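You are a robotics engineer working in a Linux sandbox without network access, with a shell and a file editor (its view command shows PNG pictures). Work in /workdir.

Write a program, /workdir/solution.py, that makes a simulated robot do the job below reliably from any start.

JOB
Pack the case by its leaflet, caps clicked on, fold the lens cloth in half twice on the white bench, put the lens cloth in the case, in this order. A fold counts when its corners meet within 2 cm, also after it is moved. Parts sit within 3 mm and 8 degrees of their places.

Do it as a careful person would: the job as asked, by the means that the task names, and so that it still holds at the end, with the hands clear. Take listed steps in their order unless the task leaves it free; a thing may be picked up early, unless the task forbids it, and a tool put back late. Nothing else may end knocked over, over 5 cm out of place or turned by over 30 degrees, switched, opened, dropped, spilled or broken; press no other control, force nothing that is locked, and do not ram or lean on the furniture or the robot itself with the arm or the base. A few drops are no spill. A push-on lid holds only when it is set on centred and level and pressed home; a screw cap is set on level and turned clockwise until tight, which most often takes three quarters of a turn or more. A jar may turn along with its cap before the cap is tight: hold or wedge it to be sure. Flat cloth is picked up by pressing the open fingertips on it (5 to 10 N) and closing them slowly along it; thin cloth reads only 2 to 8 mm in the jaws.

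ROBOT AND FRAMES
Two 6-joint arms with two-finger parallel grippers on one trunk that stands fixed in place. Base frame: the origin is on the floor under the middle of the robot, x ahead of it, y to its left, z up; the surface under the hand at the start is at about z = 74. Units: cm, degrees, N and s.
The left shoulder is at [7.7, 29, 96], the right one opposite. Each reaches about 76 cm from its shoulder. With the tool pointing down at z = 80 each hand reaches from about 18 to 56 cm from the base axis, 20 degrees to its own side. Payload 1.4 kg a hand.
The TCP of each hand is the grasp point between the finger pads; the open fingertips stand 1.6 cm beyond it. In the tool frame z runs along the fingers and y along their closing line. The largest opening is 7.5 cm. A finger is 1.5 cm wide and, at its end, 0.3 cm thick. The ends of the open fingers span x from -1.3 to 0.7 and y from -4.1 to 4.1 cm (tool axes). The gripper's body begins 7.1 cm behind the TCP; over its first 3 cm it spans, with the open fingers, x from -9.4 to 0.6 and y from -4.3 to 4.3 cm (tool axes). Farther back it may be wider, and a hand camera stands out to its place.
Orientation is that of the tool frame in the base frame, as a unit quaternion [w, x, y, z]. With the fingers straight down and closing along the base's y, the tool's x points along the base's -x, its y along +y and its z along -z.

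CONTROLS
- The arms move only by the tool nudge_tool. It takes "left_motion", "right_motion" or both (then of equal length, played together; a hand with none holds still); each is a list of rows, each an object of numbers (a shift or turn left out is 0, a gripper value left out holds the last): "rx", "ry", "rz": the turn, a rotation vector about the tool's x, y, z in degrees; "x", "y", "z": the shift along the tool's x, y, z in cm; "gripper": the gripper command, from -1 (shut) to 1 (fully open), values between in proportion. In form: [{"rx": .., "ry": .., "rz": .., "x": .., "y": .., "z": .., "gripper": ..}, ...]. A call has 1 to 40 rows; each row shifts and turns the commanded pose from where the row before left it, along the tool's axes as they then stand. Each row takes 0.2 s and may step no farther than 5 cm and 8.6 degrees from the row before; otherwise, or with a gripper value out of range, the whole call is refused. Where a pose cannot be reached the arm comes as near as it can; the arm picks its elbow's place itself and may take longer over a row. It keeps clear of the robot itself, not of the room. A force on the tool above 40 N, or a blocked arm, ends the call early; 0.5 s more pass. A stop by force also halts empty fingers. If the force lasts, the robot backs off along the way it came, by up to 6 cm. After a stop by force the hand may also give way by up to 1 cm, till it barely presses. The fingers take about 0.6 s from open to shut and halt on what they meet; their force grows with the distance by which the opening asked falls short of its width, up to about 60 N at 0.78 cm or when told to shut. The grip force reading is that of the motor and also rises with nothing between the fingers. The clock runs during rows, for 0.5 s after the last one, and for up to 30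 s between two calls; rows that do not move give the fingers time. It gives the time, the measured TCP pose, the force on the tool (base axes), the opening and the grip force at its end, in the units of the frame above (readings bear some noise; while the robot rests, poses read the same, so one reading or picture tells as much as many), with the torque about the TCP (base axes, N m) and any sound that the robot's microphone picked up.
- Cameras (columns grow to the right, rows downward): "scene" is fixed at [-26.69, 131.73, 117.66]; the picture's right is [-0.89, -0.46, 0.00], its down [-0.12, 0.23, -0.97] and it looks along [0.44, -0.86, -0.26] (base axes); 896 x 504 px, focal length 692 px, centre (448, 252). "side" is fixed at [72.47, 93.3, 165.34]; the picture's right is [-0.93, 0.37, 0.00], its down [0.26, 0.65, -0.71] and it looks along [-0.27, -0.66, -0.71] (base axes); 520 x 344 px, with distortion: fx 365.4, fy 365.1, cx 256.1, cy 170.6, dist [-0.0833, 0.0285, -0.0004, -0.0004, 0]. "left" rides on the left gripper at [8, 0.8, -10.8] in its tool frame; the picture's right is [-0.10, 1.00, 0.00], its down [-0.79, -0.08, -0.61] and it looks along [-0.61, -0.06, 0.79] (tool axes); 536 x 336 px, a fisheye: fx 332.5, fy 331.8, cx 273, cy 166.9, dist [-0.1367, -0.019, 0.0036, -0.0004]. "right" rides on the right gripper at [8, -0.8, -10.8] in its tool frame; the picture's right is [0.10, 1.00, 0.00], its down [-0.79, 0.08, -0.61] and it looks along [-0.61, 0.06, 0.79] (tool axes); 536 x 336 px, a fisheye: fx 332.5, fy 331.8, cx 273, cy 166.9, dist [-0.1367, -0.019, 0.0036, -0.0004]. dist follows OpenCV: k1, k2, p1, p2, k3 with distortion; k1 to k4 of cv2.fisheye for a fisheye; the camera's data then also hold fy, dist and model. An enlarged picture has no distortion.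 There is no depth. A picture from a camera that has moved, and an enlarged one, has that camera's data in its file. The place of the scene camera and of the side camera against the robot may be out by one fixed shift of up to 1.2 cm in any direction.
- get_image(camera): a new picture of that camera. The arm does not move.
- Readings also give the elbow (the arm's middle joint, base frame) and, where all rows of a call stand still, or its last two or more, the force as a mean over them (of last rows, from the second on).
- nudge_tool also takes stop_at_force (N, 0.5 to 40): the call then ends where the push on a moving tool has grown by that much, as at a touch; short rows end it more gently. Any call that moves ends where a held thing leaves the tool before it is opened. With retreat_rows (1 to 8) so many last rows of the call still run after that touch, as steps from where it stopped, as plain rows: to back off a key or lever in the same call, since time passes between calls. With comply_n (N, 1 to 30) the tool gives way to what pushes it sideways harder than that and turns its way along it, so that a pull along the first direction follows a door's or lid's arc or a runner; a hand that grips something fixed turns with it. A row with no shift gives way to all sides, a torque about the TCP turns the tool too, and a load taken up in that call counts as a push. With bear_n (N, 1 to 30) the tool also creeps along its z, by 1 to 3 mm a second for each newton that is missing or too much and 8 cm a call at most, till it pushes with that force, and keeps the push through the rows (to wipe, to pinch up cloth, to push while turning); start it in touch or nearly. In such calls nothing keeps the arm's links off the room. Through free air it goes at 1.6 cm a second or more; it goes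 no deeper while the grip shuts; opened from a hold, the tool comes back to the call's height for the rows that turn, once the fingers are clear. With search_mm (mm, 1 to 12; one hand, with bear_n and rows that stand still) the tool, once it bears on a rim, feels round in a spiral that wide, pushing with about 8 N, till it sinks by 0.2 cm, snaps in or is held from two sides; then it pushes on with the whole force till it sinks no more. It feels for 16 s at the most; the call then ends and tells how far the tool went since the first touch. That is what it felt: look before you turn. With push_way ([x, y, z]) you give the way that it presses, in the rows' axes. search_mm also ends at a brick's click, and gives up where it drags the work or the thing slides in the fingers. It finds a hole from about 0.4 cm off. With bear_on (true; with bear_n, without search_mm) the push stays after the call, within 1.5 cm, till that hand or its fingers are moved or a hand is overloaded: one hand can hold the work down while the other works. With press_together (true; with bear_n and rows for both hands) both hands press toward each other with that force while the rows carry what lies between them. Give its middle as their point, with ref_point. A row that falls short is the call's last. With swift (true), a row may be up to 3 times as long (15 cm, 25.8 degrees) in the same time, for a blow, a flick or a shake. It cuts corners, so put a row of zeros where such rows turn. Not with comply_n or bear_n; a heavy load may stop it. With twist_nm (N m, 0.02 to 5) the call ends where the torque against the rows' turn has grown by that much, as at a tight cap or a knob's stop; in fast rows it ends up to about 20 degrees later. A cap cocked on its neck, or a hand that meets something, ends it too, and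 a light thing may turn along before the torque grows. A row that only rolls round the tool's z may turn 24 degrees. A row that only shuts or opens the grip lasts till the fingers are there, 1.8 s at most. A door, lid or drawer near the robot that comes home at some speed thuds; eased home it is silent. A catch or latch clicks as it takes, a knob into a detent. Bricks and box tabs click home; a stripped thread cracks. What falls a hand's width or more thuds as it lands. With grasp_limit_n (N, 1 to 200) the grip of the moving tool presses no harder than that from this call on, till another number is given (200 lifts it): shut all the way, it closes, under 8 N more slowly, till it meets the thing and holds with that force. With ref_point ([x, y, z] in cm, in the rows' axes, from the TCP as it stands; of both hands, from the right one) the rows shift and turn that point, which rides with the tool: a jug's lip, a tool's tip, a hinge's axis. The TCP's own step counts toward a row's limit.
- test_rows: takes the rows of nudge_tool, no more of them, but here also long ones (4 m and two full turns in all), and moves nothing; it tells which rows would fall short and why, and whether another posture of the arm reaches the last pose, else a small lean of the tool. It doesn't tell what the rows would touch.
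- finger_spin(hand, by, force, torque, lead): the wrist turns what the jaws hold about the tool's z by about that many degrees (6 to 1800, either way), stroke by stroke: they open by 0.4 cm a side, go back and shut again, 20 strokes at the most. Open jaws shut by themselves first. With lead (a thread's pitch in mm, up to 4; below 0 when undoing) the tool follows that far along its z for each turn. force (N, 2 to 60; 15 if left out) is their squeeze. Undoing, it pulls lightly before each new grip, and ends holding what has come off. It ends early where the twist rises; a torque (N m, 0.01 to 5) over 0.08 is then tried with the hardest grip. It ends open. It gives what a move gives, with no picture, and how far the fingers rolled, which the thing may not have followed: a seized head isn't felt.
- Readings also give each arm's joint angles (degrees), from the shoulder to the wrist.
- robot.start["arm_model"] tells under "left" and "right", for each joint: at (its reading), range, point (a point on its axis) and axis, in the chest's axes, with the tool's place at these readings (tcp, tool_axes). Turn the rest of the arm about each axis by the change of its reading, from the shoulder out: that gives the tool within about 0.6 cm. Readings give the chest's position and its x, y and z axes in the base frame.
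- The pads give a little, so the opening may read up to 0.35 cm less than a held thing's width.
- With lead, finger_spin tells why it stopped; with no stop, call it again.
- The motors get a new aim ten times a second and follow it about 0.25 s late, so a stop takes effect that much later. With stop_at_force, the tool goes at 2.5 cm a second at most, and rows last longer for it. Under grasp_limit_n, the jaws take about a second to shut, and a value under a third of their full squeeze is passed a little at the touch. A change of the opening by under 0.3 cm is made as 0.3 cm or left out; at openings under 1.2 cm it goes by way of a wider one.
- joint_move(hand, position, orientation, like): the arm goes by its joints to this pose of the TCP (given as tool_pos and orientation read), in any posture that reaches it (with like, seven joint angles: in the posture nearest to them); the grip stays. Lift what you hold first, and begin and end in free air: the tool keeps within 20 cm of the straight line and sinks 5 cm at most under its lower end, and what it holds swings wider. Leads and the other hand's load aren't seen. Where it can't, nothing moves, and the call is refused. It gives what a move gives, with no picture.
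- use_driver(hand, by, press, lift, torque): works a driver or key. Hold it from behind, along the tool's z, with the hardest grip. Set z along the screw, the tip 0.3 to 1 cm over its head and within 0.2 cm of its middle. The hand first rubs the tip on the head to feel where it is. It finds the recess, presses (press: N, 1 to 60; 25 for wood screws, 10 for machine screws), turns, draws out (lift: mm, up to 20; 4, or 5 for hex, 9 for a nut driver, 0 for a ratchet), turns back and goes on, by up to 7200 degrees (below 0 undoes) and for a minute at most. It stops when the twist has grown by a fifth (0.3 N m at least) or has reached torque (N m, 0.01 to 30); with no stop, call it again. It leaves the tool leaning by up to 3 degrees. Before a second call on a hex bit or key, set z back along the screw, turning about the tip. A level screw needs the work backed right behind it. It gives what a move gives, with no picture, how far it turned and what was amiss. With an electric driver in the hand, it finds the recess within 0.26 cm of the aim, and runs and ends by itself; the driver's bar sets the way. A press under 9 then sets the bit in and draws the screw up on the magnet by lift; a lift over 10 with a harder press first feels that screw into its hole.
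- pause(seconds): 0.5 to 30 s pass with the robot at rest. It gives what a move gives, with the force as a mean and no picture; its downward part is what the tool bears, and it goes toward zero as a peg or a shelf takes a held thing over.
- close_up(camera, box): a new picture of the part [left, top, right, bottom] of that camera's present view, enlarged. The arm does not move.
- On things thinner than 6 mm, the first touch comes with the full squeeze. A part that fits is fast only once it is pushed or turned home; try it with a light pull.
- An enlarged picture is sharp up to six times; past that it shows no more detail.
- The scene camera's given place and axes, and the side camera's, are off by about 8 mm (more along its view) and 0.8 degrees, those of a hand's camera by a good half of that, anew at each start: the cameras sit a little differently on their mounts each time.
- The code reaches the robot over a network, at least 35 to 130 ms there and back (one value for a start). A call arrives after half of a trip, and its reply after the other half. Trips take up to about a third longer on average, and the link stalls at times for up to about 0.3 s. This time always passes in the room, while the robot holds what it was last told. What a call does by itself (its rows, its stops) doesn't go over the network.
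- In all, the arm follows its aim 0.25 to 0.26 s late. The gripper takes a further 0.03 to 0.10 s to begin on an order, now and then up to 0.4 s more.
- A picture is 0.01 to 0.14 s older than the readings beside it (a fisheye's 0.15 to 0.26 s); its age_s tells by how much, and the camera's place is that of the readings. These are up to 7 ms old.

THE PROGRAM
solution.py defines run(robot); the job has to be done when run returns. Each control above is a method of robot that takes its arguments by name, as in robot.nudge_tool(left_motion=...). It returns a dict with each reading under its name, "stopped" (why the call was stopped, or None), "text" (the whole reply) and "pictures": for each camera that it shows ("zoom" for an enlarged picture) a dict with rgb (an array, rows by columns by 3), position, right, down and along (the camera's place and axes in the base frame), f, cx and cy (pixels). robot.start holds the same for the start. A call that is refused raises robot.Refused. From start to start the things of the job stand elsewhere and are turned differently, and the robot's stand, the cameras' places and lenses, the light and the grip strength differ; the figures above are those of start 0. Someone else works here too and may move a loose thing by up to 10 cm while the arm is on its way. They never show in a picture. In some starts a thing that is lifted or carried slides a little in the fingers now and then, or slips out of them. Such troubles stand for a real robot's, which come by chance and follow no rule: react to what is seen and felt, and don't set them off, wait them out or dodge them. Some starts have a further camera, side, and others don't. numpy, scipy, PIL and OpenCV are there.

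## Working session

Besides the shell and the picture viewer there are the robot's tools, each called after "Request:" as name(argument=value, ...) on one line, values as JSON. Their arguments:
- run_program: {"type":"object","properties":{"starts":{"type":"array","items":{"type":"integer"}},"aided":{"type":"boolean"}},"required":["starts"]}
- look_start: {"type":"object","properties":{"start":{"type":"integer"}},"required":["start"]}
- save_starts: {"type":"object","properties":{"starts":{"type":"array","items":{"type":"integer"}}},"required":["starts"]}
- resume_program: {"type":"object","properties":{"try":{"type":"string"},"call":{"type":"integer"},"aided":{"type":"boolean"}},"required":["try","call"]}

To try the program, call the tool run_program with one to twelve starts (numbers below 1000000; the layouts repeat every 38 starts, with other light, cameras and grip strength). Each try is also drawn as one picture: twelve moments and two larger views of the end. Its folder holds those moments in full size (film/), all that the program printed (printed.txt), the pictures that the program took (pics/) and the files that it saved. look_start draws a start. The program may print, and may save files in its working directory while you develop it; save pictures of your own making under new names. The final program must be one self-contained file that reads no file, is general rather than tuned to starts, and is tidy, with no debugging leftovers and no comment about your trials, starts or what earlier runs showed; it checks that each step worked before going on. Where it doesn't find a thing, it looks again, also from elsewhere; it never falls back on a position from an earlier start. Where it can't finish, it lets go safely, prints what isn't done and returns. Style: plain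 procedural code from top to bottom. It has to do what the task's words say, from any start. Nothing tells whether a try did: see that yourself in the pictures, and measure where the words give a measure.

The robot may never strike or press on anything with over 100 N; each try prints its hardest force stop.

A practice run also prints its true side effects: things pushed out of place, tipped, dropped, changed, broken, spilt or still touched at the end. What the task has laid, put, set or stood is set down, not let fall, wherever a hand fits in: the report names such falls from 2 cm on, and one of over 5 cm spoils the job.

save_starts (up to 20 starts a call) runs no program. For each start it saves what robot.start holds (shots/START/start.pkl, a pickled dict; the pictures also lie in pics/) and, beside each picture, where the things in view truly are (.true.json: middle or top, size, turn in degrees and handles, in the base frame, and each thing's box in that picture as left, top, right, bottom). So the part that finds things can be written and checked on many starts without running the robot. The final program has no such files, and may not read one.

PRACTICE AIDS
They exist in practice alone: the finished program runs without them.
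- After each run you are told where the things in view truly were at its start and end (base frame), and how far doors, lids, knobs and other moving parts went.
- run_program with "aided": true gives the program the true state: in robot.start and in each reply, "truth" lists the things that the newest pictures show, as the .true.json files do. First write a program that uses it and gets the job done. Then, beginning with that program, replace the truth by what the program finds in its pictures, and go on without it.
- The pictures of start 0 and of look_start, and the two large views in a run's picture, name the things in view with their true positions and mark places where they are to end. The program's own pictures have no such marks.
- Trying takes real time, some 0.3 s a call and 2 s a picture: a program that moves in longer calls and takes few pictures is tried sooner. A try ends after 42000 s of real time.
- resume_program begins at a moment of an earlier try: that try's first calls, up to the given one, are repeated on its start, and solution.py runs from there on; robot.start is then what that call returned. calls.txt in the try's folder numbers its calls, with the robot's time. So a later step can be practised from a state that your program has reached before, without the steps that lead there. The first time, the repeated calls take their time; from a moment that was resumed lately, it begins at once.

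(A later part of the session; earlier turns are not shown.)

```bash
cd /workdir/dev; cat p3.py; cat stg.py
```

```text
# ---------------------------------------------------------------- moving the arms

SLACK = np.array([.15, .9, .3, .45, .45, .4])       # degrees by which each joint trails its command
STIFFNESS = np.array([1.4, 1.4, 1.4, .175, .175, .175])     # N m per degree


def call(tool_name, **arguments):
    try:
        W['reply'] = getattr(W['robot'], tool_name)(**arguments)
    except W['robot'].Refused as refusal:
        raise Trouble('the robot refused a move: %s' % refusal)
    W['heard'] += ' '.join(line for line in W['reply']['text'].split('\n') if line.startswith('heard'))
    return W['reply']


def path_to(A, B, step=3.0, turn=6.0, least=1):
    """Poses along the straight way from A to B, without A."""
    v = between(A, B)
    n = max(least, int(np.ceil(max(norm(v[:3]) / step, norm(v[3:]) / turn))))
    return [A @ twist(v * k / n) for k in range(1, n + 1)]


def paths_to(starts, ends, step=3.0, turn=6.0):
    """Straight ways for each hand in ends, all with the same number of poses."""
    n = max(len(path_to(starts[hand], T, step, turn)) for hand, T in ends.items())
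    return {hand: path_to(starts[hand], T, step, turn, n) for hand, T in ends.items()}


def send(angles, widths=None, **how):
    """Commands each hand through its list of joint angles; tells whether all rows ran."""
    poses, grips = {hand: [W['command'][hand]] for hand in angles}, []
    for i, row in enumerate(zip(*angles.values())):
        ways = paths_to({hand: way[-1] for hand, way in poses.items()},
                        {hand: forward(hand, q) for hand, q in zip(angles, row)}, 4.9, 8.4)
        for hand, way in ways.items():
            poses[hand] += way
        grips += [{} if widths is None else {'gripper': float(min(2 * widths[i] / FULL_OPEN - 1, 1))}] * len(way)
    for i in range(0, len(grips), 40):
        rows = {hand + '_motion': [dict(zip(('x', 'y', 'z', 'rx', 'ry', 'rz'), map(float, between(A, B))), **grip)
                                   for A, B, grip in zip(way[i:], way[i + 1:], grips[i:i + 40])]
                for hand, way in poses.items()}
        reply = call('nudge_tool', **rows, **how, grasp_limit_n=max(W['squeeze'][hand] for hand in angles))
        for hand, way in poses.items():
            W['command'][hand] = way[:i + 41][-1]
            if reply['stopped'] or how or 'out of reach' in reply['text']:
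                anchor(hand, read_pose(hand))
        if reply['stopped']:
            return False
    return True


def learn_sag(hand, before):
    """Updates the middle of each joint's dead band from a move in free air that began at these angles."""
    q, sag = read_joints(hand), W['sag'][hand]
    lag = joints_for(hand, W['command'][hand]) - q
    found = np.where(abs(q - before) > .12, lag - SLACK * np.sign(q - before), np.clip(sag, lag - SLACK, lag + SLACK))
    W['sag'][hand] = np.clip(sag + .3 * (found - sag), -1.5, 1.5)


def motor_angles(hand, T):
    """What the joints read when the tool really is at the pose, or as near to it as they go."""
    low, high = LIMITS[:, 0] + [1, 1, 16, 1, 1, 1], LIMITS[:, 1] - 1
    q = real = np.clip(joints_for(hand, T), low, high)
    for _ in range(4):
        q = np.clip(real - joint_error(hand, steering(hand, q)), low, high)
    return q


def anchor(hand, command):
    """Commands a pose by the joints, after which the commanded pose is known exactly."""
    call('joint_move', hand=hand, position=command[:3, 3].tolist(),
         orientation=np.roll(Rotation.from_matrix(command[:3, :3]).as_quat(), 1).tolist())
    W['command'][hand] = command


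def follow(ways, width=None, **how):
    """Runs each hand along its list of poses, each joint's command leading by its dead band."""
    angles = {}
    for hand, poses in ways.items():
        q = np.array([read_joints(hand)] + [motor_angles(hand, T) for T in poses])
        angles[hand] = q[1:] + W['sag'][hand] + SLACK * np.tanh(np.diff(q, axis=0) / .05)
    return send(angles, None if width is None else np.broadcast_to(width, len(poses)), **how)


def glide(hand, T, step=3.0, width=None):
    return follow({hand: path_to(tool_now(hand), T, step, 2.5 * step)}, width)


def set_fingers(hand, widths):
    """Runs the fingers through the widths while the arm's command stays."""
    return send({hand: [joints_for(hand, W['command'][hand])] * len(widths)}, widths)


def miss_of(hand, goal, grip):
    """Shift and turn (base axes) still needed to bring the frame grip, which rides on the tool, to the goal."""
    now = tool_now(hand) @ grip
    v = between(now, goal)
    return np.r_[now[:3, :3] @ v[:3], now[:3, :3] @ v[3:]]


def settle(hand, goal, grip=np.eye(4), within=(.1, .1, .2, 1.5, 1.5, 3), tries=8):
    """Brings the frame grip to the goal although the joints stick and slip, by moving few of them at a time."""
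    extra = np.zeros(6)
    for _ in range(tries):
        miss = miss_of(hand, goal, grip) / within
        if max(norm(miss[:2]), *abs(miss[2:])) < 1:
            return True
        q = read_joints(hand)
        now = tool_now(hand)
        J = jacobian(hand, joints_for(hand, now), shift(*(now @ grip)[:3, 3])) / np.array(within)[:, None]
        options = []
        for subset in range(1, 64):
            moving = np.array([subset >> i & 1 for i in range(6)], bool)
            K = J * moving
            step = np.linalg.solve(K.T @ K + .05 * np.eye(6), K.T @ miss)
            step = np.sign(step) * np.maximum(abs(step), np.minimum(SLACK, .3))
            options.append((((miss - K @ step) ** 2).sum() + ((K * np.minimum(SLACK, .3) / 2) ** 2).sum(), step))
        step = min(options, key=lambda option: option[0])[1]
        if not send({hand: [q + step + W['sag'][hand] + np.sign(step) * (SLACK + extra)]}):
            return False
        learn_sag(hand, q)
        stuck = (step != 0) & ((read_joints(hand) - q) * np.sign(step) < .12)
        extra = np.where(stuck, np.minimum(extra + .1, .6), 0)
    return False


# ---------------------------------------------------------------- keeping clear

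def hand_points(width):
    """Points on the outside of the fingers, the palm, the wrist and the camera, in the tool frame."""
    points = []
    for z in (1.6, 1, .3, -.5, -1.5, -2.8, -4.2, -5.6, -7.1):
        front, thick = -.9 + .98 * (z - 1.6), .35 + .22 * (1.6 - z)
        points += [(x, s * (width / 2 + y), z) for x in np.linspace(front, .7, 2 + int((.7 - front) / 1.3))
                   for y in (0, thick) for s in (1, -1)]
    points += [(x, y, z) for x in np.linspace(-9.4, .7, 6) for y in np.linspace(-4.5, 4.5, 7) for z in (-7.1, -10.1)]
    points += [(-4.4 + r * np.cos(t), r * np.sin(t), z) for r, z in ((3.2, -13), (4.5, -16), (4.5, -20), (4.5, -24))
               for t in np.arange(12) * np.pi / 6]
    points += [(x, y, z) for x in (2.5, 4.5, 6.5, 8.3, 10.2) for y in (-2.3, -.8, .8, 2.3) for z in (-10.2, -13)]
    return np.array(points)


def part_points(name):
    return np.vstack([ring_points(0, 0, z, r, 1)[:, :3] for z, r in SHAPE[name] if r > 0])


def obstacles(points, skip=()):
    """For each of the blocks and discs that the scene is made of: how far beside it the points lie, and its top."""
    def beside(xy, middle, half):
        return np.maximum(abs(xy[..., 0] - middle[0]) - half[0], abs(xy[..., 1] - middle[1]) - half[1])

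    yield beside(points, (0, 0), (17, 45)), 85.5                        # the robot's own beam and shoulders
    yield np.hypot(points[..., 0] - 6.5, abs(points[..., 1]) - 30) - 5.5, 140.0
    for name, T in W['scene'].items():
        if name == 'case':
            local = apply(inv(T), points)
            edge = beside(local, (0, 0), CASE_HALF)
            yield edge, BENCH + FOAM_TOP
            yield abs(edge + .18) - .18, BENCH + CASE_RIM
            yield beside(local, (0, 3.08), (CASE_HALF[0], .18)), BENCH + DIVIDER
            for front, top in ((13, 4), (14.5, 8), (16, 13), (18, 28)):     # the leaflet leans back behind the case
                yield beside(local, (front + 20, 3), (20, 28)), BENCH + top
        elif name not in skip:
            outline = np.vstack([SHAPE[name], (SHAPE[name][1:] + SHAPE[name][:-1]) / 2])
            if T[2, 2] > .95:
                distance = norm(points[..., :2] - T[:2, 3])
                for z, r in outline:
                    if ((outline >= (z, r)).all(1)).sum() == 1:
                        yield distance - r, T[2, 3] + z
            else:
                for z, r in outline:
                    middle = apply(T, [0, 0, z])
                    yield norm(points[..., :2] - middle[:2]) - r, middle[2] + r * norm(T[:2, 2])


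def floor_under(points, margin, skip=()):
    """The height of the highest thing within the margin of each point, seen from above."""
    height = np.full(points.shape[:-1], BENCH)
    for distance, top in obstacles(points, skip):
        height[(distance < margin) & (height < top)] = top
    return height


def floor_map(margin, skip=()):
    return floor_under(grid_points(*[np.arange(-100, 100, .4)] * 2), margin, skip).reshape(500, 500)


def on_map(heights, points):
    return heights[tuple(np.clip(points[..., i] * 2.5 + 250.5, 0, 499).astype(int) for i in (0, 1))]


def crowding(clouds, skip=()):
    """For each cloud of points a cost that grows as it nears things; about 1 where it all but touches one."""
    cost = np.exp((BENCH - clouds[..., 2].min(-1)) / .3)
    for distance, top in obstacles(clouds, skip):
        cost += np.exp(np.minimum(-np.maximum(distance, clouds[..., 2] - top).min(-1) / .3, 9))
    return cost


def placed_points(poses, points):
    return np.einsum('nij,kj->nki', poses[:, :3, :3], points) + poses[:, None, :3, 3]


def heading(T):
    """Yaw and pitch of a tool pose."""
    yaw = np.degrees(np.arctan2(-T[0, 1], T[1, 1]))
    along = rot([0, 0, -yaw]) @ T[:3, 2]
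    return np.array([yaw, np.degrees(np.arctan2(along[0], -along[2]))])


def route(hand, A, B, width, load=()):
    """Poses from A to B along the lowest and shortest curve that clears everything, or None.

    load is a held thing's name and points on it, in the tool frame.
    """
    points = np.vstack([hand_points(width), *load[1:]])
    qa, qb = joints_for(hand, A), joints_for(hand, B)
    t = np.linspace(0, 1, 20 + int(max(norm(B[:2, 3] - A[:2, 3]), norm(qb - qa) / 4)))[:, None]
    poses = np.array([forward(hand, q) for q in qa + t * (qb - qa)])
    cloud = placed_points(poses, points) - poses[:, None, :3, 3]
    pulls = np.array([(0, 0)] + [(r * np.cos(a), r * np.sin(a)) for r in (10, 24) for a in np.arange(8) * np.pi / 4])
    ways = (A[:2, 3] + t * t * (3 - 2 * t) * (B[:2, 3] - A[:2, 3]) + 3 * t * (1 - t) ** 2 * pulls[:, None, None]
            + 3 * t * t * (1 - t) * pulls[:, None]).reshape(-1, len(t), 2)
    run = np.cumsum(norm(np.diff(ways, axis=1, prepend=ways[:, :1])), 1)
    swept = ways[:, :, None] + cloud[..., :2]
    poses, options = np.tile(poses, (len(ways), 1, 1, 1)), []
    for margin, penalty in ((2.2, 0), (1.5, 2), (.9, 6), (.4, 12)):
        need = (on_map(floor_map(margin, load[:1]), swept) + margin - cloud[..., 2]).max(-1)
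        need = np.maximum(need, min(A[2, 3], B[2, 3]))
        need[:, [0, -1]] = np.maximum(need[:, [0, -1]], [A[2, 3], B[2, 3]])
        heights = (need[:, None] - np.maximum(abs(run[..., None] - run[:, None]) - 1.2, 0)).max(-1)
        poses[..., :3, 3] = np.dstack([ways, heights])
        room = joint_room(hand, poses).min(1)
        cost = (penalty + .12 * run[:, -1] + heights.max(1) / 2 + heights.mean(1) / 2 + np.maximum(4 - room, 0) / 2
                + np.where(room > min(0, *joint_room(hand, np.array([A, B]))) - 4, 0, np.inf))
        options.append((cost.min(), poses[cost.argmin()].copy()))
        if cost.min() < heights.min() + 12:
            break
    cost, poses = min(options, key=lambda option: option[0])
    if np.isinf(cost):
        return None
    poses = np.array([A] + path_to(A, poses[0], .5) + list(poses) + path_to(poses[-1], B, .5))
    rows = np.cumsum(np.maximum(norm(np.diff(poses[:, :3, 3], axis=0)) / (2 if load else 3),
                                abs(np.diff(joints_for(hand, poses), axis=0)).max(1) / 7))
    return list(poses[1:][np.diff(np.floor(rows), prepend=0) > 0]) + [B]


def travel(hand, T, width=None, load=()):
    poses = route(hand, tool_now(hand), T, max(opening(hand), width or 0), load)
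    if poses is None:
        raise Trouble('there is no free way for the %s hand' % hand)
    if not follow({hand: poses}, width):
        raise Trouble('the %s hand met something on its way' % hand)


def back_off():
    """Lifts the empty hands that are low, after something has gone amiss."""
    for hand in SIDE:
        W['squeeze'][hand] = 200
        if tool_now(hand)[2, 3] < BENCH + 12:
            set_fingers(hand, [max(opening(hand), 4)] * 2)
            glide(hand, shift(z=6) @ tool_now(hand), 1)


def park(hand):
    """Takes the hand out of the way, to where its camera overlooks the case."""
    place = np.array([26, 44 * SIDE[hand], 103])
    target = apply(W['scene'].get('case', shift(55, -20)), [-3, 6, 0])
    travel(hand, tool(place, bearing(target - place), 25), FULL_OPEN)


"""per-stage corner mismatches: python3 stg.py run [run..]"""
import sys,glob,re,numpy as np
def rows(f):
    out={}
    for l in open(f):
        m=re.match(r'(\w+)\s+u \[(.*?)\] v \[(.*?)\] z \[(.*?)\] max (\S+) w (\S+) (\S+)(?: \[(.*?)\])?',l)
        if m: out.setdefault(m[1],[]).append([np.array(m[i].split(),float) for i in (2,3,4)]+[float(m[5]),float(m[6]),float(m[7]),np.array((m[8] or '0 0 0').split(),float)])
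    return out
def f(*a): return ' '.join(('%+.1f'%x).replace('0.','.') if abs(x)<.95 else '%+.1f'%x for x in a)
if __name__=='__main__':
  for r in sys.argv[1:]:
    for d in sorted(glob.glob('/workdir/runs/%s_*'%r)):
        try: R=rows(d+'/log.txt')
        except Exception: continue
        s=d.split('/')[-1].replace('_start',':')
        for t in ('strip','shut2','way2'):
            if t in R: u,v,z,*o=R[t][-1 if t=='shut2' else 0];s+=' |%s %s'%(t[:2],f(u[0]-u[3],v[0]-v[3]))+(' n %s'%f(v[1]-v[2]) if t=='strip' else ' z %.1f %.1f w %.2f %.2f'%(z[1],z[2],o[1],o[2]) if t=='shut2' else '')
        for t in ('rel2','end2'):
            if t in R:
                u,v,z,m,*o=R[t][0];s+=' |%s 03 %s 12 %s P %s z %.1f %.1f = %.1f'%(t[:3],f(u[0]-u[3],v[0]-v[3]),f(u[1]-u[2],v[1]-v[2]),f((u[1]+u[2]-u[0]-u[3])/2,(v[1]+v[2]-v[0]-v[3])/2),z[1],z[2],m) if t=='rel2' else ' > %.1f'%m
        print(s)
```

Request:
run_program(starts=[1069,1075,1087,1094,1106,1107,1113,1125,1132,1144,1145,1151], aided=true)

```text
start 1069: the program ran to its end; ended at 197 s after 91 calls; force stops 0; side effects: none; picture: runs/091_start1069/film.png
truly, at the start (base frame, cm): polish tin middle [38.4, -30.8, 75.6], turned 38.0 degrees; eye loupe middle [37.1, -14.2, 75.8], turned -1.0 degrees; lens brush middle [30.1, -13.9, 77.8], turned -83.0 degrees; dust blower middle [44.8, -44.4, 78.6], turned 178.0 degrees; swab tube middle [28.4, -23.6, 77.5], turned 72.0 degrees; lens cleaner middle [37.7, -4.5, 78.1], turned 145.0 degrees; cleaner cap middle [31.8, 7.7, 75.3], turned 27.0 degrees; swab cap middle [33.0, 2.2, 74.7], turned 22.0 degrees; polish cap middle [36.9, -22.5, 74.6], turned -29.0 degrees; lens cloth middle [47.9, 27.9, 74.0], its own corners [[32.5, 41.6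, 74.1], [34.2, 13.5, 74.1], [62.5, 14.7, 74.1], [60.8, 42.8, 74.1]], 100% lying open; white bench top [59.0, 3.5, 74.0], turned -90.0 degrees; case top [53.0, -20.9, 74.5], turned -90.0 degrees; blue case middle [53.0, -14.5, 75.2], turned -90.0 degrees
truly, at the end (base frame, cm): polish tin middle [38.4, -30.8, 75.6], turned 38.0 degrees; eye loupe middle [37.1, -14.2, 75.8], turned -1.0 degrees; lens brush middle [30.1, -13.9, 77.8], turned -83.0 degrees; dust blower middle [44.8, -44.4, 78.6], turned 178.0 degrees; swab tube middle [28.4, -23.6, 77.5], turned 72.0 degrees; lens cleaner middle [37.7, -4.5, 78.1], turned 145.0 degrees; cleaner cap middle [31.8, 7.7, 75.3], turned 27.0 degrees; swab cap middle [33.0, 2.2, 74.7], turned 22.0 degrees; polish cap middle [36.9, -22.5, 74.6], turned -29.0 degrees; lens cloth middle [46.9, 18.5, 74.2], its own corners [[62.6, 22.4, 74.2], [34.9, 27.5, 74.2], [34.2, 27.6, 74.1], [61.8, 22.4, 74.1]], 54% lying open; white bench top [59.0, 3.5, 74.0], turned -90.0 degrees; case top [53.0, -20.9, 74.5], turned -90.0 degrees; leaflet middle [76.2, -0.9, 87.3], turned -96.0 degrees; blue case middle [53.0, -14.5, 75.2], turned -90.0 degrees
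fold 1 gap 0.1 0.0 shear -0.8 -0.7 Not done: folding the cloth, putting the cloth in the case, as the robot refused a move: it found no way there; nothing moved.

start 1075: the program ran to its end; ended at 294 s after 143 calls; force stops 0; side effects: none; picture: runs/091_start1075/film.png
truly, at the start (base frame, cm): polish tin middle [38.0, -22.0, 75.6], turned -149.0 degrees; eye loupe middle [39.4, -46.9, 75.8], turned -65.0 degrees; lens brush middle [28.4, -19.5, 77.8], turned 173.0 degrees; dust blower middle [30.0, -39.6, 78.6], turned -156.0 degrees; swab tube middle [38.0, -32.6, 77.5], turned -173.0 degrees; lens cleaner middle [34.2, -14.1, 78.1], turned 105.0 degrees; cleaner cap middle [33.0, -5.1, 75.3], turned 153.0 degrees; swab cap middle [38.8, -6.2, 74.7], turned -56.0 degrees; polish cap middle [29.2, -28.3, 74.6], turned 79.0 degrees; lens cloth middle [51.2, 20.3, 74.0], its own corners [[39.4, 37.3, 74.1], [34.4, 9.7, 74.1], [62.2, 4.1, 74.1], [67.3, 31.7, 74.1]], 100% lying open; white bench top [59.0, -6.5, 74.0], turned -90.0 degrees; case top [53.0, -30.9, 74.5], turned -90.0 degrees; blue case middle [53.0, -24.5, 75.2], turned -90.0 degrees
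truly, at the end (base frame, cm): polish tin middle [38.0, -22.0, 75.6], turned -149.0 degrees; eye loupe middle [39.4, -46.9, 75.8], turned -65.0 degrees; lens brush middle [28.4, -19.5, 77.8], turned 173.0 degrees; dust blower middle [30.0, -39.6, 78.6], turned -156.0 degrees; swab tube middle [38.0, -32.6, 77.5], turned -173.0 degrees; lens cleaner middle [34.2, -14.1, 78.1], turned 105.0 degrees; cleaner cap middle [33.0, -5.1, 75.3], turned 153.0 degrees; swab cap middle [38.8, -6.2, 74.7], turned -56.0 degrees; polish cap middle [29.2, -28.3, 74.6], turned 79.0 degrees; lens cloth middle [40.0, 12.7, 74.4], its own corners [[44.9, 20.2, 75.3], [45.8, 19.3, 74.5], [45.7, 18.5, 75.9], [44.6, 19.7, 74.1]], 26% lying open; white bench top [59.0, -6.5, 74.0], turned -90.0 degrees; case top [53.0, -30.9, 74.5], turned -90.0 degrees; lamp hood middle [47.5, 73.0, 76.8], turned -90.0 degrees; spot lens middle [37.5, 76.5, 74.5], turned -90.0 degrees
fold 1 gap 0.5 0.0 shear -0.5 -0.4 rel2 1.5/1.3 end2 2.4/1.9

start 1087: the program ran to its end; ended at 384 s after 169 calls; force stops 0; side effects: none; picture: runs/091_start1087/film.png
truly, at the start (base frame, cm): polish tin middle [35.1, -39.2, 75.6], turned 99.0 degrees; eye loupe middle [44.4, -17.0, 75.8], turned 0.0 degrees; lens brush middle [43.0, -9.6, 77.8], turned -24.0 degrees; dust blower middle [37.4, -20.7, 78.6], turned -95.0 degrees; swab tube middle [32.8, -27.6, 77.5], turned -59.0 degrees; lens cleaner middle [43.8, -31.3, 78.1], turned 73.0 degrees; cleaner cap middle [41.1, 3.3, 75.3], turned -56.0 degrees; swab cap middle [33.9, 7.1, 74.7], turned -25.0 degrees; polish cap middle [33.4, -12.1, 74.6], turned 20.0 degrees; lens cloth middle [51.1, 27.5, 74.0], its own corners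 [[40.8, 45.5, 74.1], [33.4, 18.4, 74.1], [60.6, 10.4, 74.1], [68.1, 37.5, 74.1]], 100% lying open; white bench top [64.0, 3.5, 74.0], turned -90.0 degrees; case top [58.0, -20.9, 74.5], turned -90.0 degrees
truly, at the end (base frame, cm): polish tin middle [35.1, -39.2, 75.6], turned 99.0 degrees; eye loupe middle [44.4, -17.0, 75.8], turned 0.0 degrees; lens brush middle [43.0, -9.6, 77.8], turned -24.0 degrees; dust blower middle [37.4, -20.7, 78.6], turned -95.0 degrees; swab tube middle [32.8, -27.6, 77.5], turned -59.0 degrees; lens cleaner middle [43.8, -31.3, 78.1], turned 73.0 degrees; cleaner cap middle [41.1, 3.3, 75.3], turned -56.0 degrees; swab cap middle [33.9, 7.1, 74.7], turned -25.0 degrees; polish cap middle [33.4, -12.1, 74.6], turned 20.0 degrees; lens cloth middle [50.0, 23.6, 74.8], its own corners [[42.4, 38.6, 74.1], [48.2, 15.1, 74.1], [46.9, 10.9, 76.8], [62.2, 31.3, 74.1]], 52% lying open; white bench top [64.0, 3.5, 74.0], turned -90.0 degrees; case top [58.0, -20.9, 74.5], turned -90.0 degrees; blue case middle [58.0, -14.5, 75.2], turned -90.0 degrees
Not done: folding the cloth, putting the cloth in the case, as the cloth does not get folded.

start 1094: the program ran to its end; ended at 290 s after 140 calls; force stops 0; side effects: none; picture: runs/091_start1094/film.png
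truly, at the start (base frame, cm): polish tin middle [40.2, -47.1, 75.6], turned -83.0 degrees; eye loupe middle [38.0, -30.1, 75.8], turned 155.0 degrees; lens brush middle [36.6, -22.4, 77.8], turned -58.0 degrees; dust blower middle [31.2, -43.0, 78.6], turned -77.0 degrees; swab tube middle [24.5, -21.0, 77.5], turned 141.0 degrees; lens cleaner middle [35.8, -13.5, 78.1], turned 143.0 degrees; cleaner cap middle [41.7, -3.5, 75.3], turned -29.0 degrees; swab cap middle [30.8, -3.3, 74.7], turned 1.0 degrees; polish cap middle [30.8, -22.9, 74.6], turned -96.0 degrees; lens cloth middle [46.5, 15.8, 74.0], its own corners [[27.8, 24.5, 74.1], [37.6, -1.7, 74.1], [64.3, 7.4, 74.1], [54.6, 33.8, 74.1]], 100% lying open; white bench top [59.0, -6.5, 74.0], turned -90.0 degrees; case top [53.0, -30.9, 74.5], turned -90.0 degrees; blue case middle [53.0, -24.5, 75.2], turned -90.0 degrees
truly, at the end (base frame, cm): polish tin middle [40.2, -47.1, 75.6], turned -83.0 degrees; eye loupe middle [38.0, -30.1, 75.8], turned 155.0 degrees; lens brush middle [36.6, -22.4, 77.8], turned -58.0 degrees; dust blower middle [31.2, -43.0, 78.6], turned -77.0 degrees; swab tube middle [24.5, -21.0, 77.5], turned 141.0 degrees; lens cleaner middle [35.8, -13.5, 78.1], turned 143.0 degrees; cleaner cap middle [41.7, -3.5, 75.3], turned -29.0 degrees; swab cap middle [30.8, -3.3, 74.7], turned 1.0 degrees; polish cap middle [30.8, -22.9, 74.6], turned -96.0 degrees; lens cloth middle [39.7, 11.8, 74.5], its own corners [[44.7, 18.7, 74.3], [45.2, 18.4, 75.1], [44.4, 18.4, 75.9], [44.9, 18.9, 74.1]], 26% lying open; white bench top [59.0, -6.5, 74.0], turned -90.0 degrees; case top [53.0, -30.9, 74.5], turned -90.0 degrees; lamp hood middle [47.5, 73.0, 76.8], turned -90.0 degrees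; spot lens middle [37.5, 76.5, 74.5], turned -90.0 degrees
fold 1 gap -0.1 -0.3 shear -0.5 -0.6 rel2 1.2/1.1 end2 1.9/0.8

start 1106: the program ran to its end; ended at 278 s after 141 calls; force stops 0; side effects: none; picture: runs/091_start1106/film.png
truly, at the start (base frame, cm): polish tin middle [31.2, -34.3, 75.6], turned -82.0 degrees; eye loupe middle [37.9, -22.4, 75.8], turned -93.0 degrees; lens brush middle [37.7, -28.2, 77.8], turned 51.0 degrees; dust blower middle [34.0, -43.2, 78.6], turned 106.0 degrees; swab tube middle [38.0, -8.8, 77.5], turned -84.0 degrees; lens cleaner middle [29.7, -26.4, 78.1], turned -116.0 degrees; cleaner cap middle [36.3, -3.0, 75.3], turned 171.0 degrees; swab cap middle [28.4, -4.0, 74.7], turned -64.0 degrees; polish cap middle [29.4, -19.3, 74.6], turned -78.0 degrees; lens cloth middle [47.6, 25.7, 74.0], its own corners [[33.2, 40.5, 74.1], [32.8, 12.4, 74.1], [61.1, 11.4, 74.1], [61.6, 39.5, 74.1]], 100% lying open; white bench top [59.0, -1.5, 74.0], turned -90.0 degrees; case top [53.0, -25.9, 74.5], turned -90.0 degrees; blue case middle [53.0, -19.5, 75.2], turned -90.0 degrees
truly, at the end (base frame, cm): polish tin middle [31.2, -34.3, 75.6], turned -82.0 degrees; eye loupe middle [37.9, -22.4, 75.8], turned -93.0 degrees; lens brush middle [37.7, -28.2, 77.8], turned 51.0 degrees; dust blower middle [34.0, -43.2, 78.6], turned 106.0 degrees; swab tube middle [38.0, -8.8, 77.5], turned -84.0 degrees; lens cleaner middle [29.7, -26.4, 78.1], turned -116.0 degrees; cleaner cap middle [36.3, -3.0, 75.3], turned 171.0 degrees; swab cap middle [28.4, -4.0, 74.7], turned -64.0 degrees; polish cap middle [29.4, -19.3, 74.6], turned -78.0 degrees; lens cloth middle [38.0, 17.5, 74.4], its own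 corners [[41.6, 26.3, 75.3], [42.6, 23.0, 75.8], [42.8, 24.1, 75.5], [41.1, 25.7, 74.1]], 27% lying open; white bench top [59.0, -1.5, 74.0], turned -90.0 degrees; case top [53.0, -25.9, 74.5], turned -90.0 degrees; lamp hood middle [47.5, 78.0, 76.8], turned -90.0 degrees
fold 1 gap 0.9 -0.2 shear -0.3 -0.3 rel2 1.5/1.2 end2 3.5/3.4

start 1107: the program ran to its end; ended at 308 s after 157 calls; force stops 0; side effects: none; picture: runs/091_start1107/film.png
truly, at the start (base frame, cm): polish tin middle [38.4, -30.8, 75.6], turned 38.0 degrees; eye loupe middle [37.1, -14.2, 75.8], turned -1.0 degrees; lens brush middle [30.1, -13.9, 77.8], turned -83.0 degrees; dust blower middle [44.8, -44.4, 78.6], turned 178.0 degrees; swab tube middle [28.4, -23.6, 77.5], turned 72.0 degrees; lens cleaner middle [37.7, -4.5, 78.1], turned 145.0 degrees; cleaner cap middle [31.8, 7.7, 75.3], turned 27.0 degrees; swab cap middle [33.0, 2.2, 74.7], turned 22.0 degrees; polish cap middle [36.9, -22.5, 74.6], turned -29.0 degrees; lens cloth middle [47.9, 27.9, 74.0], its own corners [[32.5, 41.6, 74.1], [34.2, 13.5, 74.1], [62.5, 14.7, 74.1], [60.8, 42.8, 74.1]], 100% lying open; white bench top [59.0, 3.5, 74.0], turned -90.0 degrees; case top [53.0, -20.9, 74.5], turned -90.0 degrees; blue case middle [53.0, -14.5, 75.2], turned -90.0 degrees
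truly, at the end (base frame, cm): polish tin middle [38.4, -30.8, 75.6], turned 38.0 degrees; eye loupe middle [37.1, -14.2, 75.8], turned -1.0 degrees; lens brush middle [30.1, -13.9, 77.8], turned -83.0 degrees; dust blower middle [44.8, -44.4, 78.6], turned 178.0 degrees; swab tube middle [28.4, -23.6, 77.5], turned 72.0 degrees; lens cleaner middle [37.7, -4.5, 78.1], turned 145.0 degrees; cleaner cap middle [31.8, 7.7, 75.3], turned 27.0 degrees; swab cap middle [33.0, 2.2, 74.7], turned 22.0 degrees; polish cap middle [36.9, -22.5, 74.6], turned -29.0 degrees; lens cloth middle [41.9, 19.7, 74.5], its own corners [[49.7, 22.4, 75.0], [49.9, 22.4, 75.5], [49.7, 22.7, 76.2], [49.1, 23.1, 75.0]], 26% lying open; white bench top [59.0, 3.5, 74.0], turned -90.0 degrees; case top [53.0, -20.9, 74.5], turned -90.0 degrees
fold 1 gap 0.1 -0.3 shear -0.5 -0.5 rel2 1.7/1.5 end2 1.4/1.1

start 1113: the program ran to its end; ended at 284 s after 143 calls; force stops 0; side effects: none; picture: runs/091_start1113/film.png
truly, at the start (base frame, cm): polish tin middle [38.0, -22.0, 75.6], turned -149.0 degrees; eye loupe middle [39.4, -46.9, 75.8], turned -65.0 degrees; lens brush middle [28.4, -19.5, 77.8], turned 173.0 degrees; dust blower middle [30.0, -39.6, 78.6], turned -156.0 degrees; swab tube middle [38.0, -32.6, 77.5], turned -173.0 degrees; lens cleaner middle [34.2, -14.1, 78.1], turned 105.0 degrees; cleaner cap middle [33.0, -5.1, 75.3], turned 153.0 degrees; swab cap middle [38.8, -6.2, 74.7], turned -56.0 degrees; polish cap middle [29.2, -28.3, 74.6], turned 79.0 degrees; lens cloth middle [51.2, 20.3, 74.0], its own corners [[39.4, 37.3, 74.1], [34.4, 9.7, 74.1], [62.2, 4.1, 74.1], [67.3, 31.7, 74.1]], 100% lying open; white bench top [59.0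, -6.5, 74.0], turned -90.0 degrees; case top [53.0, -30.9, 74.5], turned -90.0 degrees; blue case middle [53.0, -24.5, 75.2], turned -90.0 degrees
truly, at the end (base frame, cm): polish tin middle [38.0, -22.0, 75.6], turned -149.0 degrees; eye loupe middle [39.4, -46.9, 75.8], turned -65.0 degrees; lens brush middle [28.4, -19.5, 77.8], turned 173.0 degrees; dust blower middle [30.0, -39.6, 78.6], turned -156.0 degrees; swab tube middle [38.0, -32.6, 77.5], turned -173.0 degrees; lens cleaner middle [34.2, -14.1, 78.1], turned 105.0 degrees; cleaner cap middle [33.0, -5.1, 75.3], turned 153.0 degrees; swab cap middle [38.8, -6.2, 74.7], turned -56.0 degrees; polish cap middle [29.2, -28.3, 74.6], turned 79.0 degrees; lens cloth middle [39.7, 15.2, 74.4], its own corners [[45.1, 21.2, 75.4], [44.3, 21.6, 76.0], [44.2, 21.7, 76.3], [44.6, 21.7, 74.2]], 26% lying open; white bench top [59.0, -6.5, 74.0], turned -90.0 degrees; case top [53.0, -30.9, 74.5], turned -90.0 degrees; lamp hood middle [47.5, 73.0, 76.8], turned -90.0 degrees; spot lens middle [37.5, 76.5, 74.5], turned -90.0 degrees
fold 1 gap 0.9 -0.0 shear -0.3 -0.3 rel2 1.3/1.2 end2 2.1/1.0

start 1125: the program ran to its end; ended at 305 s after 139 calls; force stops 0; side effects: none; picture: runs/091_start1125/film.png
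truly, at the start (base frame, cm): polish tin middle [35.1, -39.2, 75.6], turned 99.0 degrees; eye loupe middle [44.4, -17.0, 75.8], turned 0.0 degrees; lens brush middle [43.0, -9.6, 77.8], turned -24.0 degrees; dust blower middle [37.4, -20.7, 78.6], turned -95.0 degrees; swab tube middle [32.8, -27.6, 77.5], turned -59.0 degrees; lens cleaner middle [43.8, -31.3, 78.1], turned 73.0 degrees; cleaner cap middle [41.1, 3.3, 75.3], turned -56.0 degrees; swab cap middle [33.9, 7.1, 74.7], turned -25.0 degrees; polish cap middle [33.4, -12.1, 74.6], turned 20.0 degrees; lens cloth middle [51.1, 27.5, 74.0], its own corners [[40.8, 45.5, 74.1], [33.4, 18.4, 74.1], [60.6, 10.4, 74.1], [68.1, 37.5, 74.1]], 100% lying open; white bench top [64.0, 3.5, 74.0], turned -90.0 degrees; case top [58.0, -20.9, 74.5], turned -90.0 degrees; blue case middle [58.0, -14.5, 75.2], turned -90.0 degrees
truly, at the end (base frame, cm): polish tin middle [35.1, -39.2, 75.6], turned 99.0 degrees; eye loupe middle [44.4, -17.0, 75.8], turned 0.0 degrees; lens brush middle [43.0, -9.6, 77.8], turned -24.0 degrees; dust blower middle [37.4, -20.7, 78.6], turned -95.0 degrees; swab tube middle [32.8, -27.6, 77.5], turned -59.0 degrees; lens cleaner middle [43.8, -31.3, 78.1], turned 73.0 degrees; cleaner cap middle [41.1, 3.3, 75.3], turned -56.0 degrees; swab cap middle [33.9, 7.1, 74.7], turned -25.0 degrees; polish cap middle [33.4, -12.1, 74.6], turned 20.0 degrees; lens cloth middle [43.8, 16.8, 74.5], its own corners [[50.7, 22.0, 74.1], [52.6, 21.5, 74.1], [51.8, 20.9, 75.1], [49.5, 22.5, 74.1]], 27% lying open; white bench top [64.0, 3.5, 74.0], turned -90.0 degrees; case top [58.0, -20.9, 74.5], turned -90.0 degrees
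fold 1 gap 0.3 0.0 shear -1.6 -1.4 rel2 3.2/3.2 end2 3.3/3.3

start 1132: the program ran to its end; ended at 299 s after 141 calls; force stops 0; side effects: none; picture: runs/091_start1132/film.png
truly, at the start (base frame, cm): polish tin middle [40.2, -47.1, 75.6], turned -83.0 degrees; eye loupe middle [38.0, -30.1, 75.8], turned 155.0 degrees; lens brush middle [36.6, -22.4, 77.8], turned -58.0 degrees; dust blower middle [31.2, -43.0, 78.6], turned -77.0 degrees; swab tube middle [24.5, -21.0, 77.5], turned 141.0 degrees; lens cleaner middle [35.8, -13.5, 78.1], turned 143.0 degrees; cleaner cap middle [41.7, -3.5, 75.3], turned -29.0 degrees; swab cap middle [30.8, -3.3, 74.7], turned 1.0 degrees; polish cap middle [30.8, -22.9, 74.6], turned -96.0 degrees; lens cloth middle [46.5, 15.8, 74.0], its own corners [[27.8, 24.5, 74.1], [37.6, -1.7, 74.1], [64.3, 7.4, 74.1], [54.6, 33.8, 74.1]], 100% lying open; white bench top [59.0, -6.5, 74.0], turned -90.0 degrees; case top [53.0, -30.9, 74.5], turned -90.0 degrees; blue case middle [53.0, -24.5, 75.2], turned -90.0 degrees
truly, at the end (base frame, cm): polish tin middle [40.2, -47.1, 75.6], turned -83.0 degrees; eye loupe middle [38.0, -30.1, 75.8], turned 155.0 degrees; lens brush middle [36.6, -22.4, 77.8], turned -58.0 degrees; dust blower middle [31.2, -43.0, 78.6], turned -77.0 degrees; swab tube middle [24.5, -21.0, 77.5], turned 141.0 degrees; lens cleaner middle [35.8, -13.5, 78.1], turned 143.0 degrees; cleaner cap middle [41.7, -3.5, 75.3], turned -29.0 degrees; swab cap middle [30.8, -3.3, 74.7], turned 1.0 degrees; polish cap middle [30.8, -22.9, 74.6], turned -96.0 degrees; lens cloth middle [41.1, 12.4, 74.5], its own corners [[46.4, 19.1, 75.1], [45.0, 18.9, 75.5], [44.7, 19.1, 76.0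], [45.3, 20.2, 74.2]], 27% lying open; white bench top [59.0, -6.5, 74.0], turned -90.0 degrees; case top [53.0, -30.9, 74.5], turned -90.0 degrees; lamp hood middle [47.5, 73.0, 76.8], turned -90.0 degrees; spot lens middle [37.5, 76.5, 74.5], turned -90.0 degrees
fold 1 gap 0.2 -0.3 shear -0.3 -0.4 rel2 2.4/2.3 end2 2.2/1.7

start 1144: the program ran to its end; ended at 269 s after 141 calls; force stops 0; side effects: none; picture: runs/091_start1144/film.png
truly, at the start (base frame, cm): polish tin middle [31.2, -34.3, 75.6], turned -82.0 degrees; eye loupe middle [37.9, -22.4, 75.8], turned -93.0 degrees; lens brush middle [37.7, -28.2, 77.8], turned 51.0 degrees; dust blower middle [34.0, -43.2, 78.6], turned 106.0 degrees; swab tube middle [38.0, -8.8, 77.5], turned -84.0 degrees; lens cleaner middle [29.7, -26.4, 78.1], turned -116.0 degrees; cleaner cap middle [36.3, -3.0, 75.3], turned 171.0 degrees; swab cap middle [28.4, -4.0, 74.7], turned -64.0 degrees; polish cap middle [29.4, -19.3, 74.6], turned -78.0 degrees; lens cloth middle [47.6, 25.7, 74.0], its own corners [[33.2, 40.5, 74.1], [32.8, 12.4, 74.1], [61.1, 11.4, 74.1], [61.6, 39.5, 74.1]], 100% lying open; white bench top [59.0, -1.5, 74.0], turned -90.0 degrees; case top [53.0, -25.9, 74.5], turned -90.0 degrees; blue case middle [53.0, -19.5, 75.2], turned -90.0 degrees
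truly, at the end (base frame, cm): polish tin middle [31.2, -34.3, 75.6], turned -82.0 degrees; eye loupe middle [37.9, -22.4, 75.8], turned -93.0 degrees; lens brush middle [37.7, -28.2, 77.8], turned 51.0 degrees; dust blower middle [34.0, -43.2, 78.6], turned 106.0 degrees; swab tube middle [38.0, -8.8, 77.5], turned -84.0 degrees; lens cleaner middle [29.7, -26.4, 78.1], turned -116.0 degrees; cleaner cap middle [36.3, -3.0, 75.3], turned 171.0 degrees; swab cap middle [28.4, -4.0, 74.7], turned -64.0 degrees; polish cap middle [29.4, -19.3, 74.6], turned -78.0 degrees; lens cloth middle [37.3, 19.1, 74.4], its own corners [[39.5, 27.6, 75.5], [40.9, 27.5, 74.6], [40.3, 26.2, 75.6], [40.2, 27.3, 74.1]], 27% lying open; white bench top [59.0, -1.5, 74.0], turned -90.0 degrees; case top [53.0, -25.9, 74.5], turned -90.0 degrees; lamp hood middle [47.5, 78.0, 76.8], turned -90.0 degrees
fold 1 gap 0.6 -0.1 shear -0.5 -0.4 rel2 1.6/1.6 end2 1.9/1.6

start 1145: the program ran to its end; ended at 317 s after 151 calls; force stops 0; side effects: none; picture: runs/091_start1145/film.png
truly, at the start (base frame, cm): polish tin middle [38.4, -30.8, 75.6], turned 38.0 degrees; eye loupe middle [37.1, -14.2, 75.8], turned -1.0 degrees; lens brush middle [30.1, -13.9, 77.8], turned -83.0 degrees; dust blower middle [44.8, -44.4, 78.6], turned 178.0 degrees; swab tube middle [28.4, -23.6, 77.5], turned 72.0 degrees; lens cleaner middle [37.7, -4.5, 78.1], turned 145.0 degrees; cleaner cap middle [31.8, 7.7, 75.3], turned 27.0 degrees; swab cap middle [33.0, 2.2, 74.7], turned 22.0 degrees; polish cap middle [36.9, -22.5, 74.6], turned -29.0 degrees; lens cloth middle [47.9, 27.9, 74.0], its own corners [[32.5, 41.6, 74.1], [34.2, 13.5, 74.1], [62.5, 14.7, 74.1],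 [60.8, 42.8, 74.1]], 100% lying open; white bench top [59.0, 3.5, 74.0], turned -90.0 degrees; case top [53.0, -20.9, 74.5], turned -90.0 degrees; blue case middle [53.0, -14.5, 75.2], turned -90.0 degrees
truly, at the end (base frame, cm): polish tin middle [38.4, -30.8, 75.6], turned 38.0 degrees; eye loupe middle [37.1, -14.2, 75.8], turned -1.0 degrees; lens brush middle [30.1, -13.9, 77.8], turned -83.0 degrees; dust blower middle [44.8, -44.4, 78.6], turned 178.0 degrees; swab tube middle [28.4, -23.6, 77.5], turned 72.0 degrees; lens cleaner middle [37.7, -4.5, 78.1], turned 145.0 degrees; cleaner cap middle [31.8, 7.7, 75.3], turned 27.0 degrees; swab cap middle [33.0, 2.2, 74.7], turned 22.0 degrees; polish cap middle [36.9, -22.5, 74.6], turned -29.0 degrees; lens cloth middle [41.9, 20.5, 74.4], its own corners [[50.2, 24.8, 74.1], [49.9, 25.3, 75.0], [48.5, 25.9, 75.2], [49.0, 24.9, 74.1]], 28% lying open; white bench top [59.0, 3.5, 74.0], turned -90.0 degrees; case top [53.0, -20.9, 74.5], turned -90.0 degrees
fold 1 gap 0.9 -0.4 shear -0.5 -0.5 rel2 2.4/2.1 end2 2.3/2.0

start 1151: the program ran to its end; ended at 295 s after 146 calls; force stops 0; side effects: none; picture: runs/091_start1151/film.png
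truly, at the start (base frame, cm): polish tin middle [38.0, -22.0, 75.6], turned -149.0 degrees; eye loupe middle [39.4, -46.9, 75.8], turned -65.0 degrees; lens brush middle [28.4, -19.5, 77.8], turned 173.0 degrees; dust blower middle [30.0, -39.6, 78.6], turned -156.0 degrees; swab tube middle [38.0, -32.6, 77.5], turned -173.0 degrees; lens cleaner middle [34.2, -14.1, 78.1], turned 105.0 degrees; cleaner cap middle [33.0, -5.1, 75.3], turned 153.0 degrees; swab cap middle [38.8, -6.2, 74.7], turned -56.0 degrees; polish cap middle [29.2, -28.3, 74.6], turned 79.0 degrees; lens cloth middle [51.2, 20.3, 74.0], its own corners [[39.4, 37.3, 74.1], [34.4, 9.7, 74.1], [62.2, 4.1, 74.1], [67.3, 31.7, 74.1]], 100% lying open; white bench top [59.0, -6.5, 74.0], turned -90.0 degrees; case top [53.0, -30.9, 74.5], turned -90.0 degrees; blue case middle [53.0, -24.5, 75.2], turned -90.0 degrees; leaflet middle [78.4, -24.5, 87.3], turned -92.0 degrees
truly, at the end (base frame, cm): polish tin middle [38.0, -22.0, 75.6], turned -149.0 degrees; eye loupe middle [39.4, -46.9, 75.8], turned -65.0 degrees; lens brush middle [28.4, -19.5, 77.8], turned 173.0 degrees; dust blower middle [30.0, -39.6, 78.6], turned -156.0 degrees; swab tube middle [38.0, -32.6, 77.5], turned -173.0 degrees; lens cleaner middle [34.2, -14.1, 78.1], turned 105.0 degrees; cleaner cap middle [33.0, -5.1, 75.3], turned 153.0 degrees; swab cap middle [38.8, -6.2, 74.7], turned -56.0 degrees; polish cap middle [29.2, -28.3, 74.6], turned 79.0 degrees; lens cloth middle [42.7, 15.0, 74.4], its own corners [[49.7, 20.1, 74.1], [49.7, 20.1, 74.3], [48.8, 20.6, 75.2], [48.9, 20.0, 74.1]], 26% lying open; white bench top [59.0, -6.5, 74.0], turned -90.0 degrees; case top [53.0, -30.9, 74.5], turned -90.0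 degrees; lamp hood middle [47.5, 73.0, 76.8], turned -90.0 degrees; spot lens middle [37.5, 76.5, 74.5], turned -90.0 degrees
fold 1 gap 0.7 -0.1 shear -0.4 -0.3 rel2 1.9/1.7 end2 1.5/1.0
```

```bash
cd /workdir; python3 dev/stg.py 091; for s in 1069 1087; do echo == $s; cut -c1-220 runs/091_start$s/log.txt | tail -42; done
```

```text
091:1069
091:1075 |st +.5 +.5 n +.0 |sh +.3 +.7 z 0.3 0.0 w 0.25 0.29 |wa +.2 +.7 |rel 03 +1.0 +.7 12 +.8 -.3 P +.1 +.0 z 1.1 1.0 = 1.5 > 2.4
091:1087
091:1094 |st +.5 -.1 n -.3 |sh +.1 +.4 z 0.5 0.1 w 0.28 0.25 |wa +.2 +.2 |rel 03 +.3 +.5 12 +.7 -.2 P -.2 -.6 z 0.8 0.8 = 1.2 > 1.9
091:1106 |st +.3 +.8 n -.2 |sh +.1 +1.1 z 0.4 0.1 w 0.25 0.28 |wa +.0 +.9 |rel 03 +.6 +1.0 12 +.6 +.0 P +.5 -.5 z 1.1 1.1 = 1.5 > 3.5
091:1107 |st +.5 +.1 n -.3 |sh +.4 +.2 z 0.4 0.1 w 0.23 0.26 |wa +.6 +.2 |rel 03 +.6 +.3 12 +.2 -.4 P +.3 -1.1 z 1.0 1.1 = 1.7 > 1.4
091:1113 |st +.3 +.9 n -.0 |sh +.3 +.9 z 0.4 0.1 w 0.27 0.36 |wa +.2 +.9 |rel 03 +.7 +1.0 12 +.6 -.3 P -.2 -.2 z 1.1 1.0 = 1.3 > 2.1
091:1125 |st +1.5 +.4 n +.0 |sh +1.2 +.6 z 1.8 0.1 w 0.23 0.23 |wa +1.1 +.7 |rel 03 +1.4 +.7 12 +1.6 +.5 P +1.7 -.2 z 0.3 1.5 = 3.2 > 3.3
091:1132 |st +.3 +.2 n -.3 |sh +.1 +.3 z 0.4 0.0 w 0.27 0.49 |wa +.1 +.3 |rel 03 +.4 +.5 12 +.3 +.0 P -1.0 -1.6 z 1.1 0.8 = 2.4 > 2.2
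091:1144 |st +.5 +.5 n -.1 |sh +.3 +.8 z 0.6 0.1 w 0.27 0.27 |wa +.0 +1.5 |rel 03 +.1 +1.5 12 +.7 -.3 P -.2 +.2 z 1.1 1.0 = 1.6 > 1.9
091:1145 |st +.4 +.9 n -.4 |sh +.3 +.8 z 0.5 0.2 w 0.26 0.27 |wa +.4 +.9 |rel 03 +.9 +1.0 12 +1.7 -.5 P -.6 -.6 z 1.1 1.5 = 2.4 > 2.3
091:1151 |st +.4 +.7 n -.1 |sh +.0 +1.2 z 0.3 0.1 w 0.43 0.27 |wa -.1 +1.1 |rel 03 +.7 +1.2 12 +.8 +.0 P -.5 -.6 z 1.2 1.0 = 1.9 > 1.5
== 1069
STAGE PACKED call 34 60.0 165 None
cost reach the cloth with both hands 0.2
cost slide the cloth into reach -17.0
cost reach the cloth with both hands -0.6
STAGE FLAT call 53 119.1 226 (array([43.18, 24.76]), 93.36646032333374, 27.74529266357422, 28.420597076416016)
cost lay down the folded cloth 2.1
cost look at the cloth 0.7
aim right [58.18 11.75] [29.67 10.72] -0.3540507562993574
cost look at the cloth 0.5
aim left [55.76 39.21] [27.89 38.26] 0.1799640901436399
fold [45.92 13.27] -10 [ 0. 35.  0.] [ 0. 15.  0.]
   ! 80 None right hand out of reach, approached as far as the arm can: row 4 (row 4: the arm would meet the other arm; short by 0.9 cm and 5.0 degrees)
  TROUBLE <run_path>.Trouble: the robot refused a move: it found no way there; nothing moved
   ! 82 None left hand out of reach, approached as far as the arm can: row 2 (row 2: the arm would meet the other arm; short by 0.6 cm and 2.0 degrees)
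  TROUBLE <run_path>.Trouble: the robot refused a move: it found no way there; nothing moved
   ! 86 None right hand out of reach, approached as far as the arm can: row 1 (row 1: the arm would meet the other arm; short by 4.2 cm and 4.0 degrees)
== 1087
STAGE PACKED call 34 65.9 165 None
cost reach the cloth with both hands -0.6
STAGE FLAT call 42 104.6 197 (array([49.45, 27.11]), 73.51554870605469, 27.425424575805664, 28.641170501708984)
cost lay down the folded cloth 1.7
cost look at the cloth 0.7
aim right [59.85  9.28] [33.03 17.54] -0.8534870805368915
cost look at the cloth 0.5
aim left [66.5  36.22] [39.55 44.5 ] 0.27303476014185973
fold [45.91 11.21] -10 [ 0. 35.  0.] [ 0. 15.  0.]
   ! 56 stopped in row 9 (left hand): the held thing left the tool; the commanded pose is now the measured one stopped in row 9 (left hand): the held thing left the tool; the commanded pose is now the measured one
   ! 64 stopped in row 2 (left hand): the held thing left the tool; the commanded pose is now the measured one stopped in row 2 (left hand): the held thing left the tool; the commanded pose is now the measured one
  TROUBLE <run_path>.Trouble: the cloth slipped from the fingers
cost reach the cloth with both hands -0.8
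STAGE FLAT call 79 196.0 353 (array([45.71, 24.13]), 56.504817962646484, 26.3605899810791, 23.923175811767578)
cost lay down the folded cloth 1.6
cost look at the cloth 0.7
aim right [49.59  7.9 ] None None
cost look at the cloth 0.5
aim left [62.64 27.2 ] None 0.5150421598268834
fold [46.11 12.38] -10 [ 0. 25.  0.] [ 0. 15.  0.]
aim again ['right']
aim again ['right']
aim again ['right']
  TROUBLE <run_path>.Trouble: the hands did not get the cloth
  TROUBLE <run_path>.Trouble: the cloth does not get folded
```

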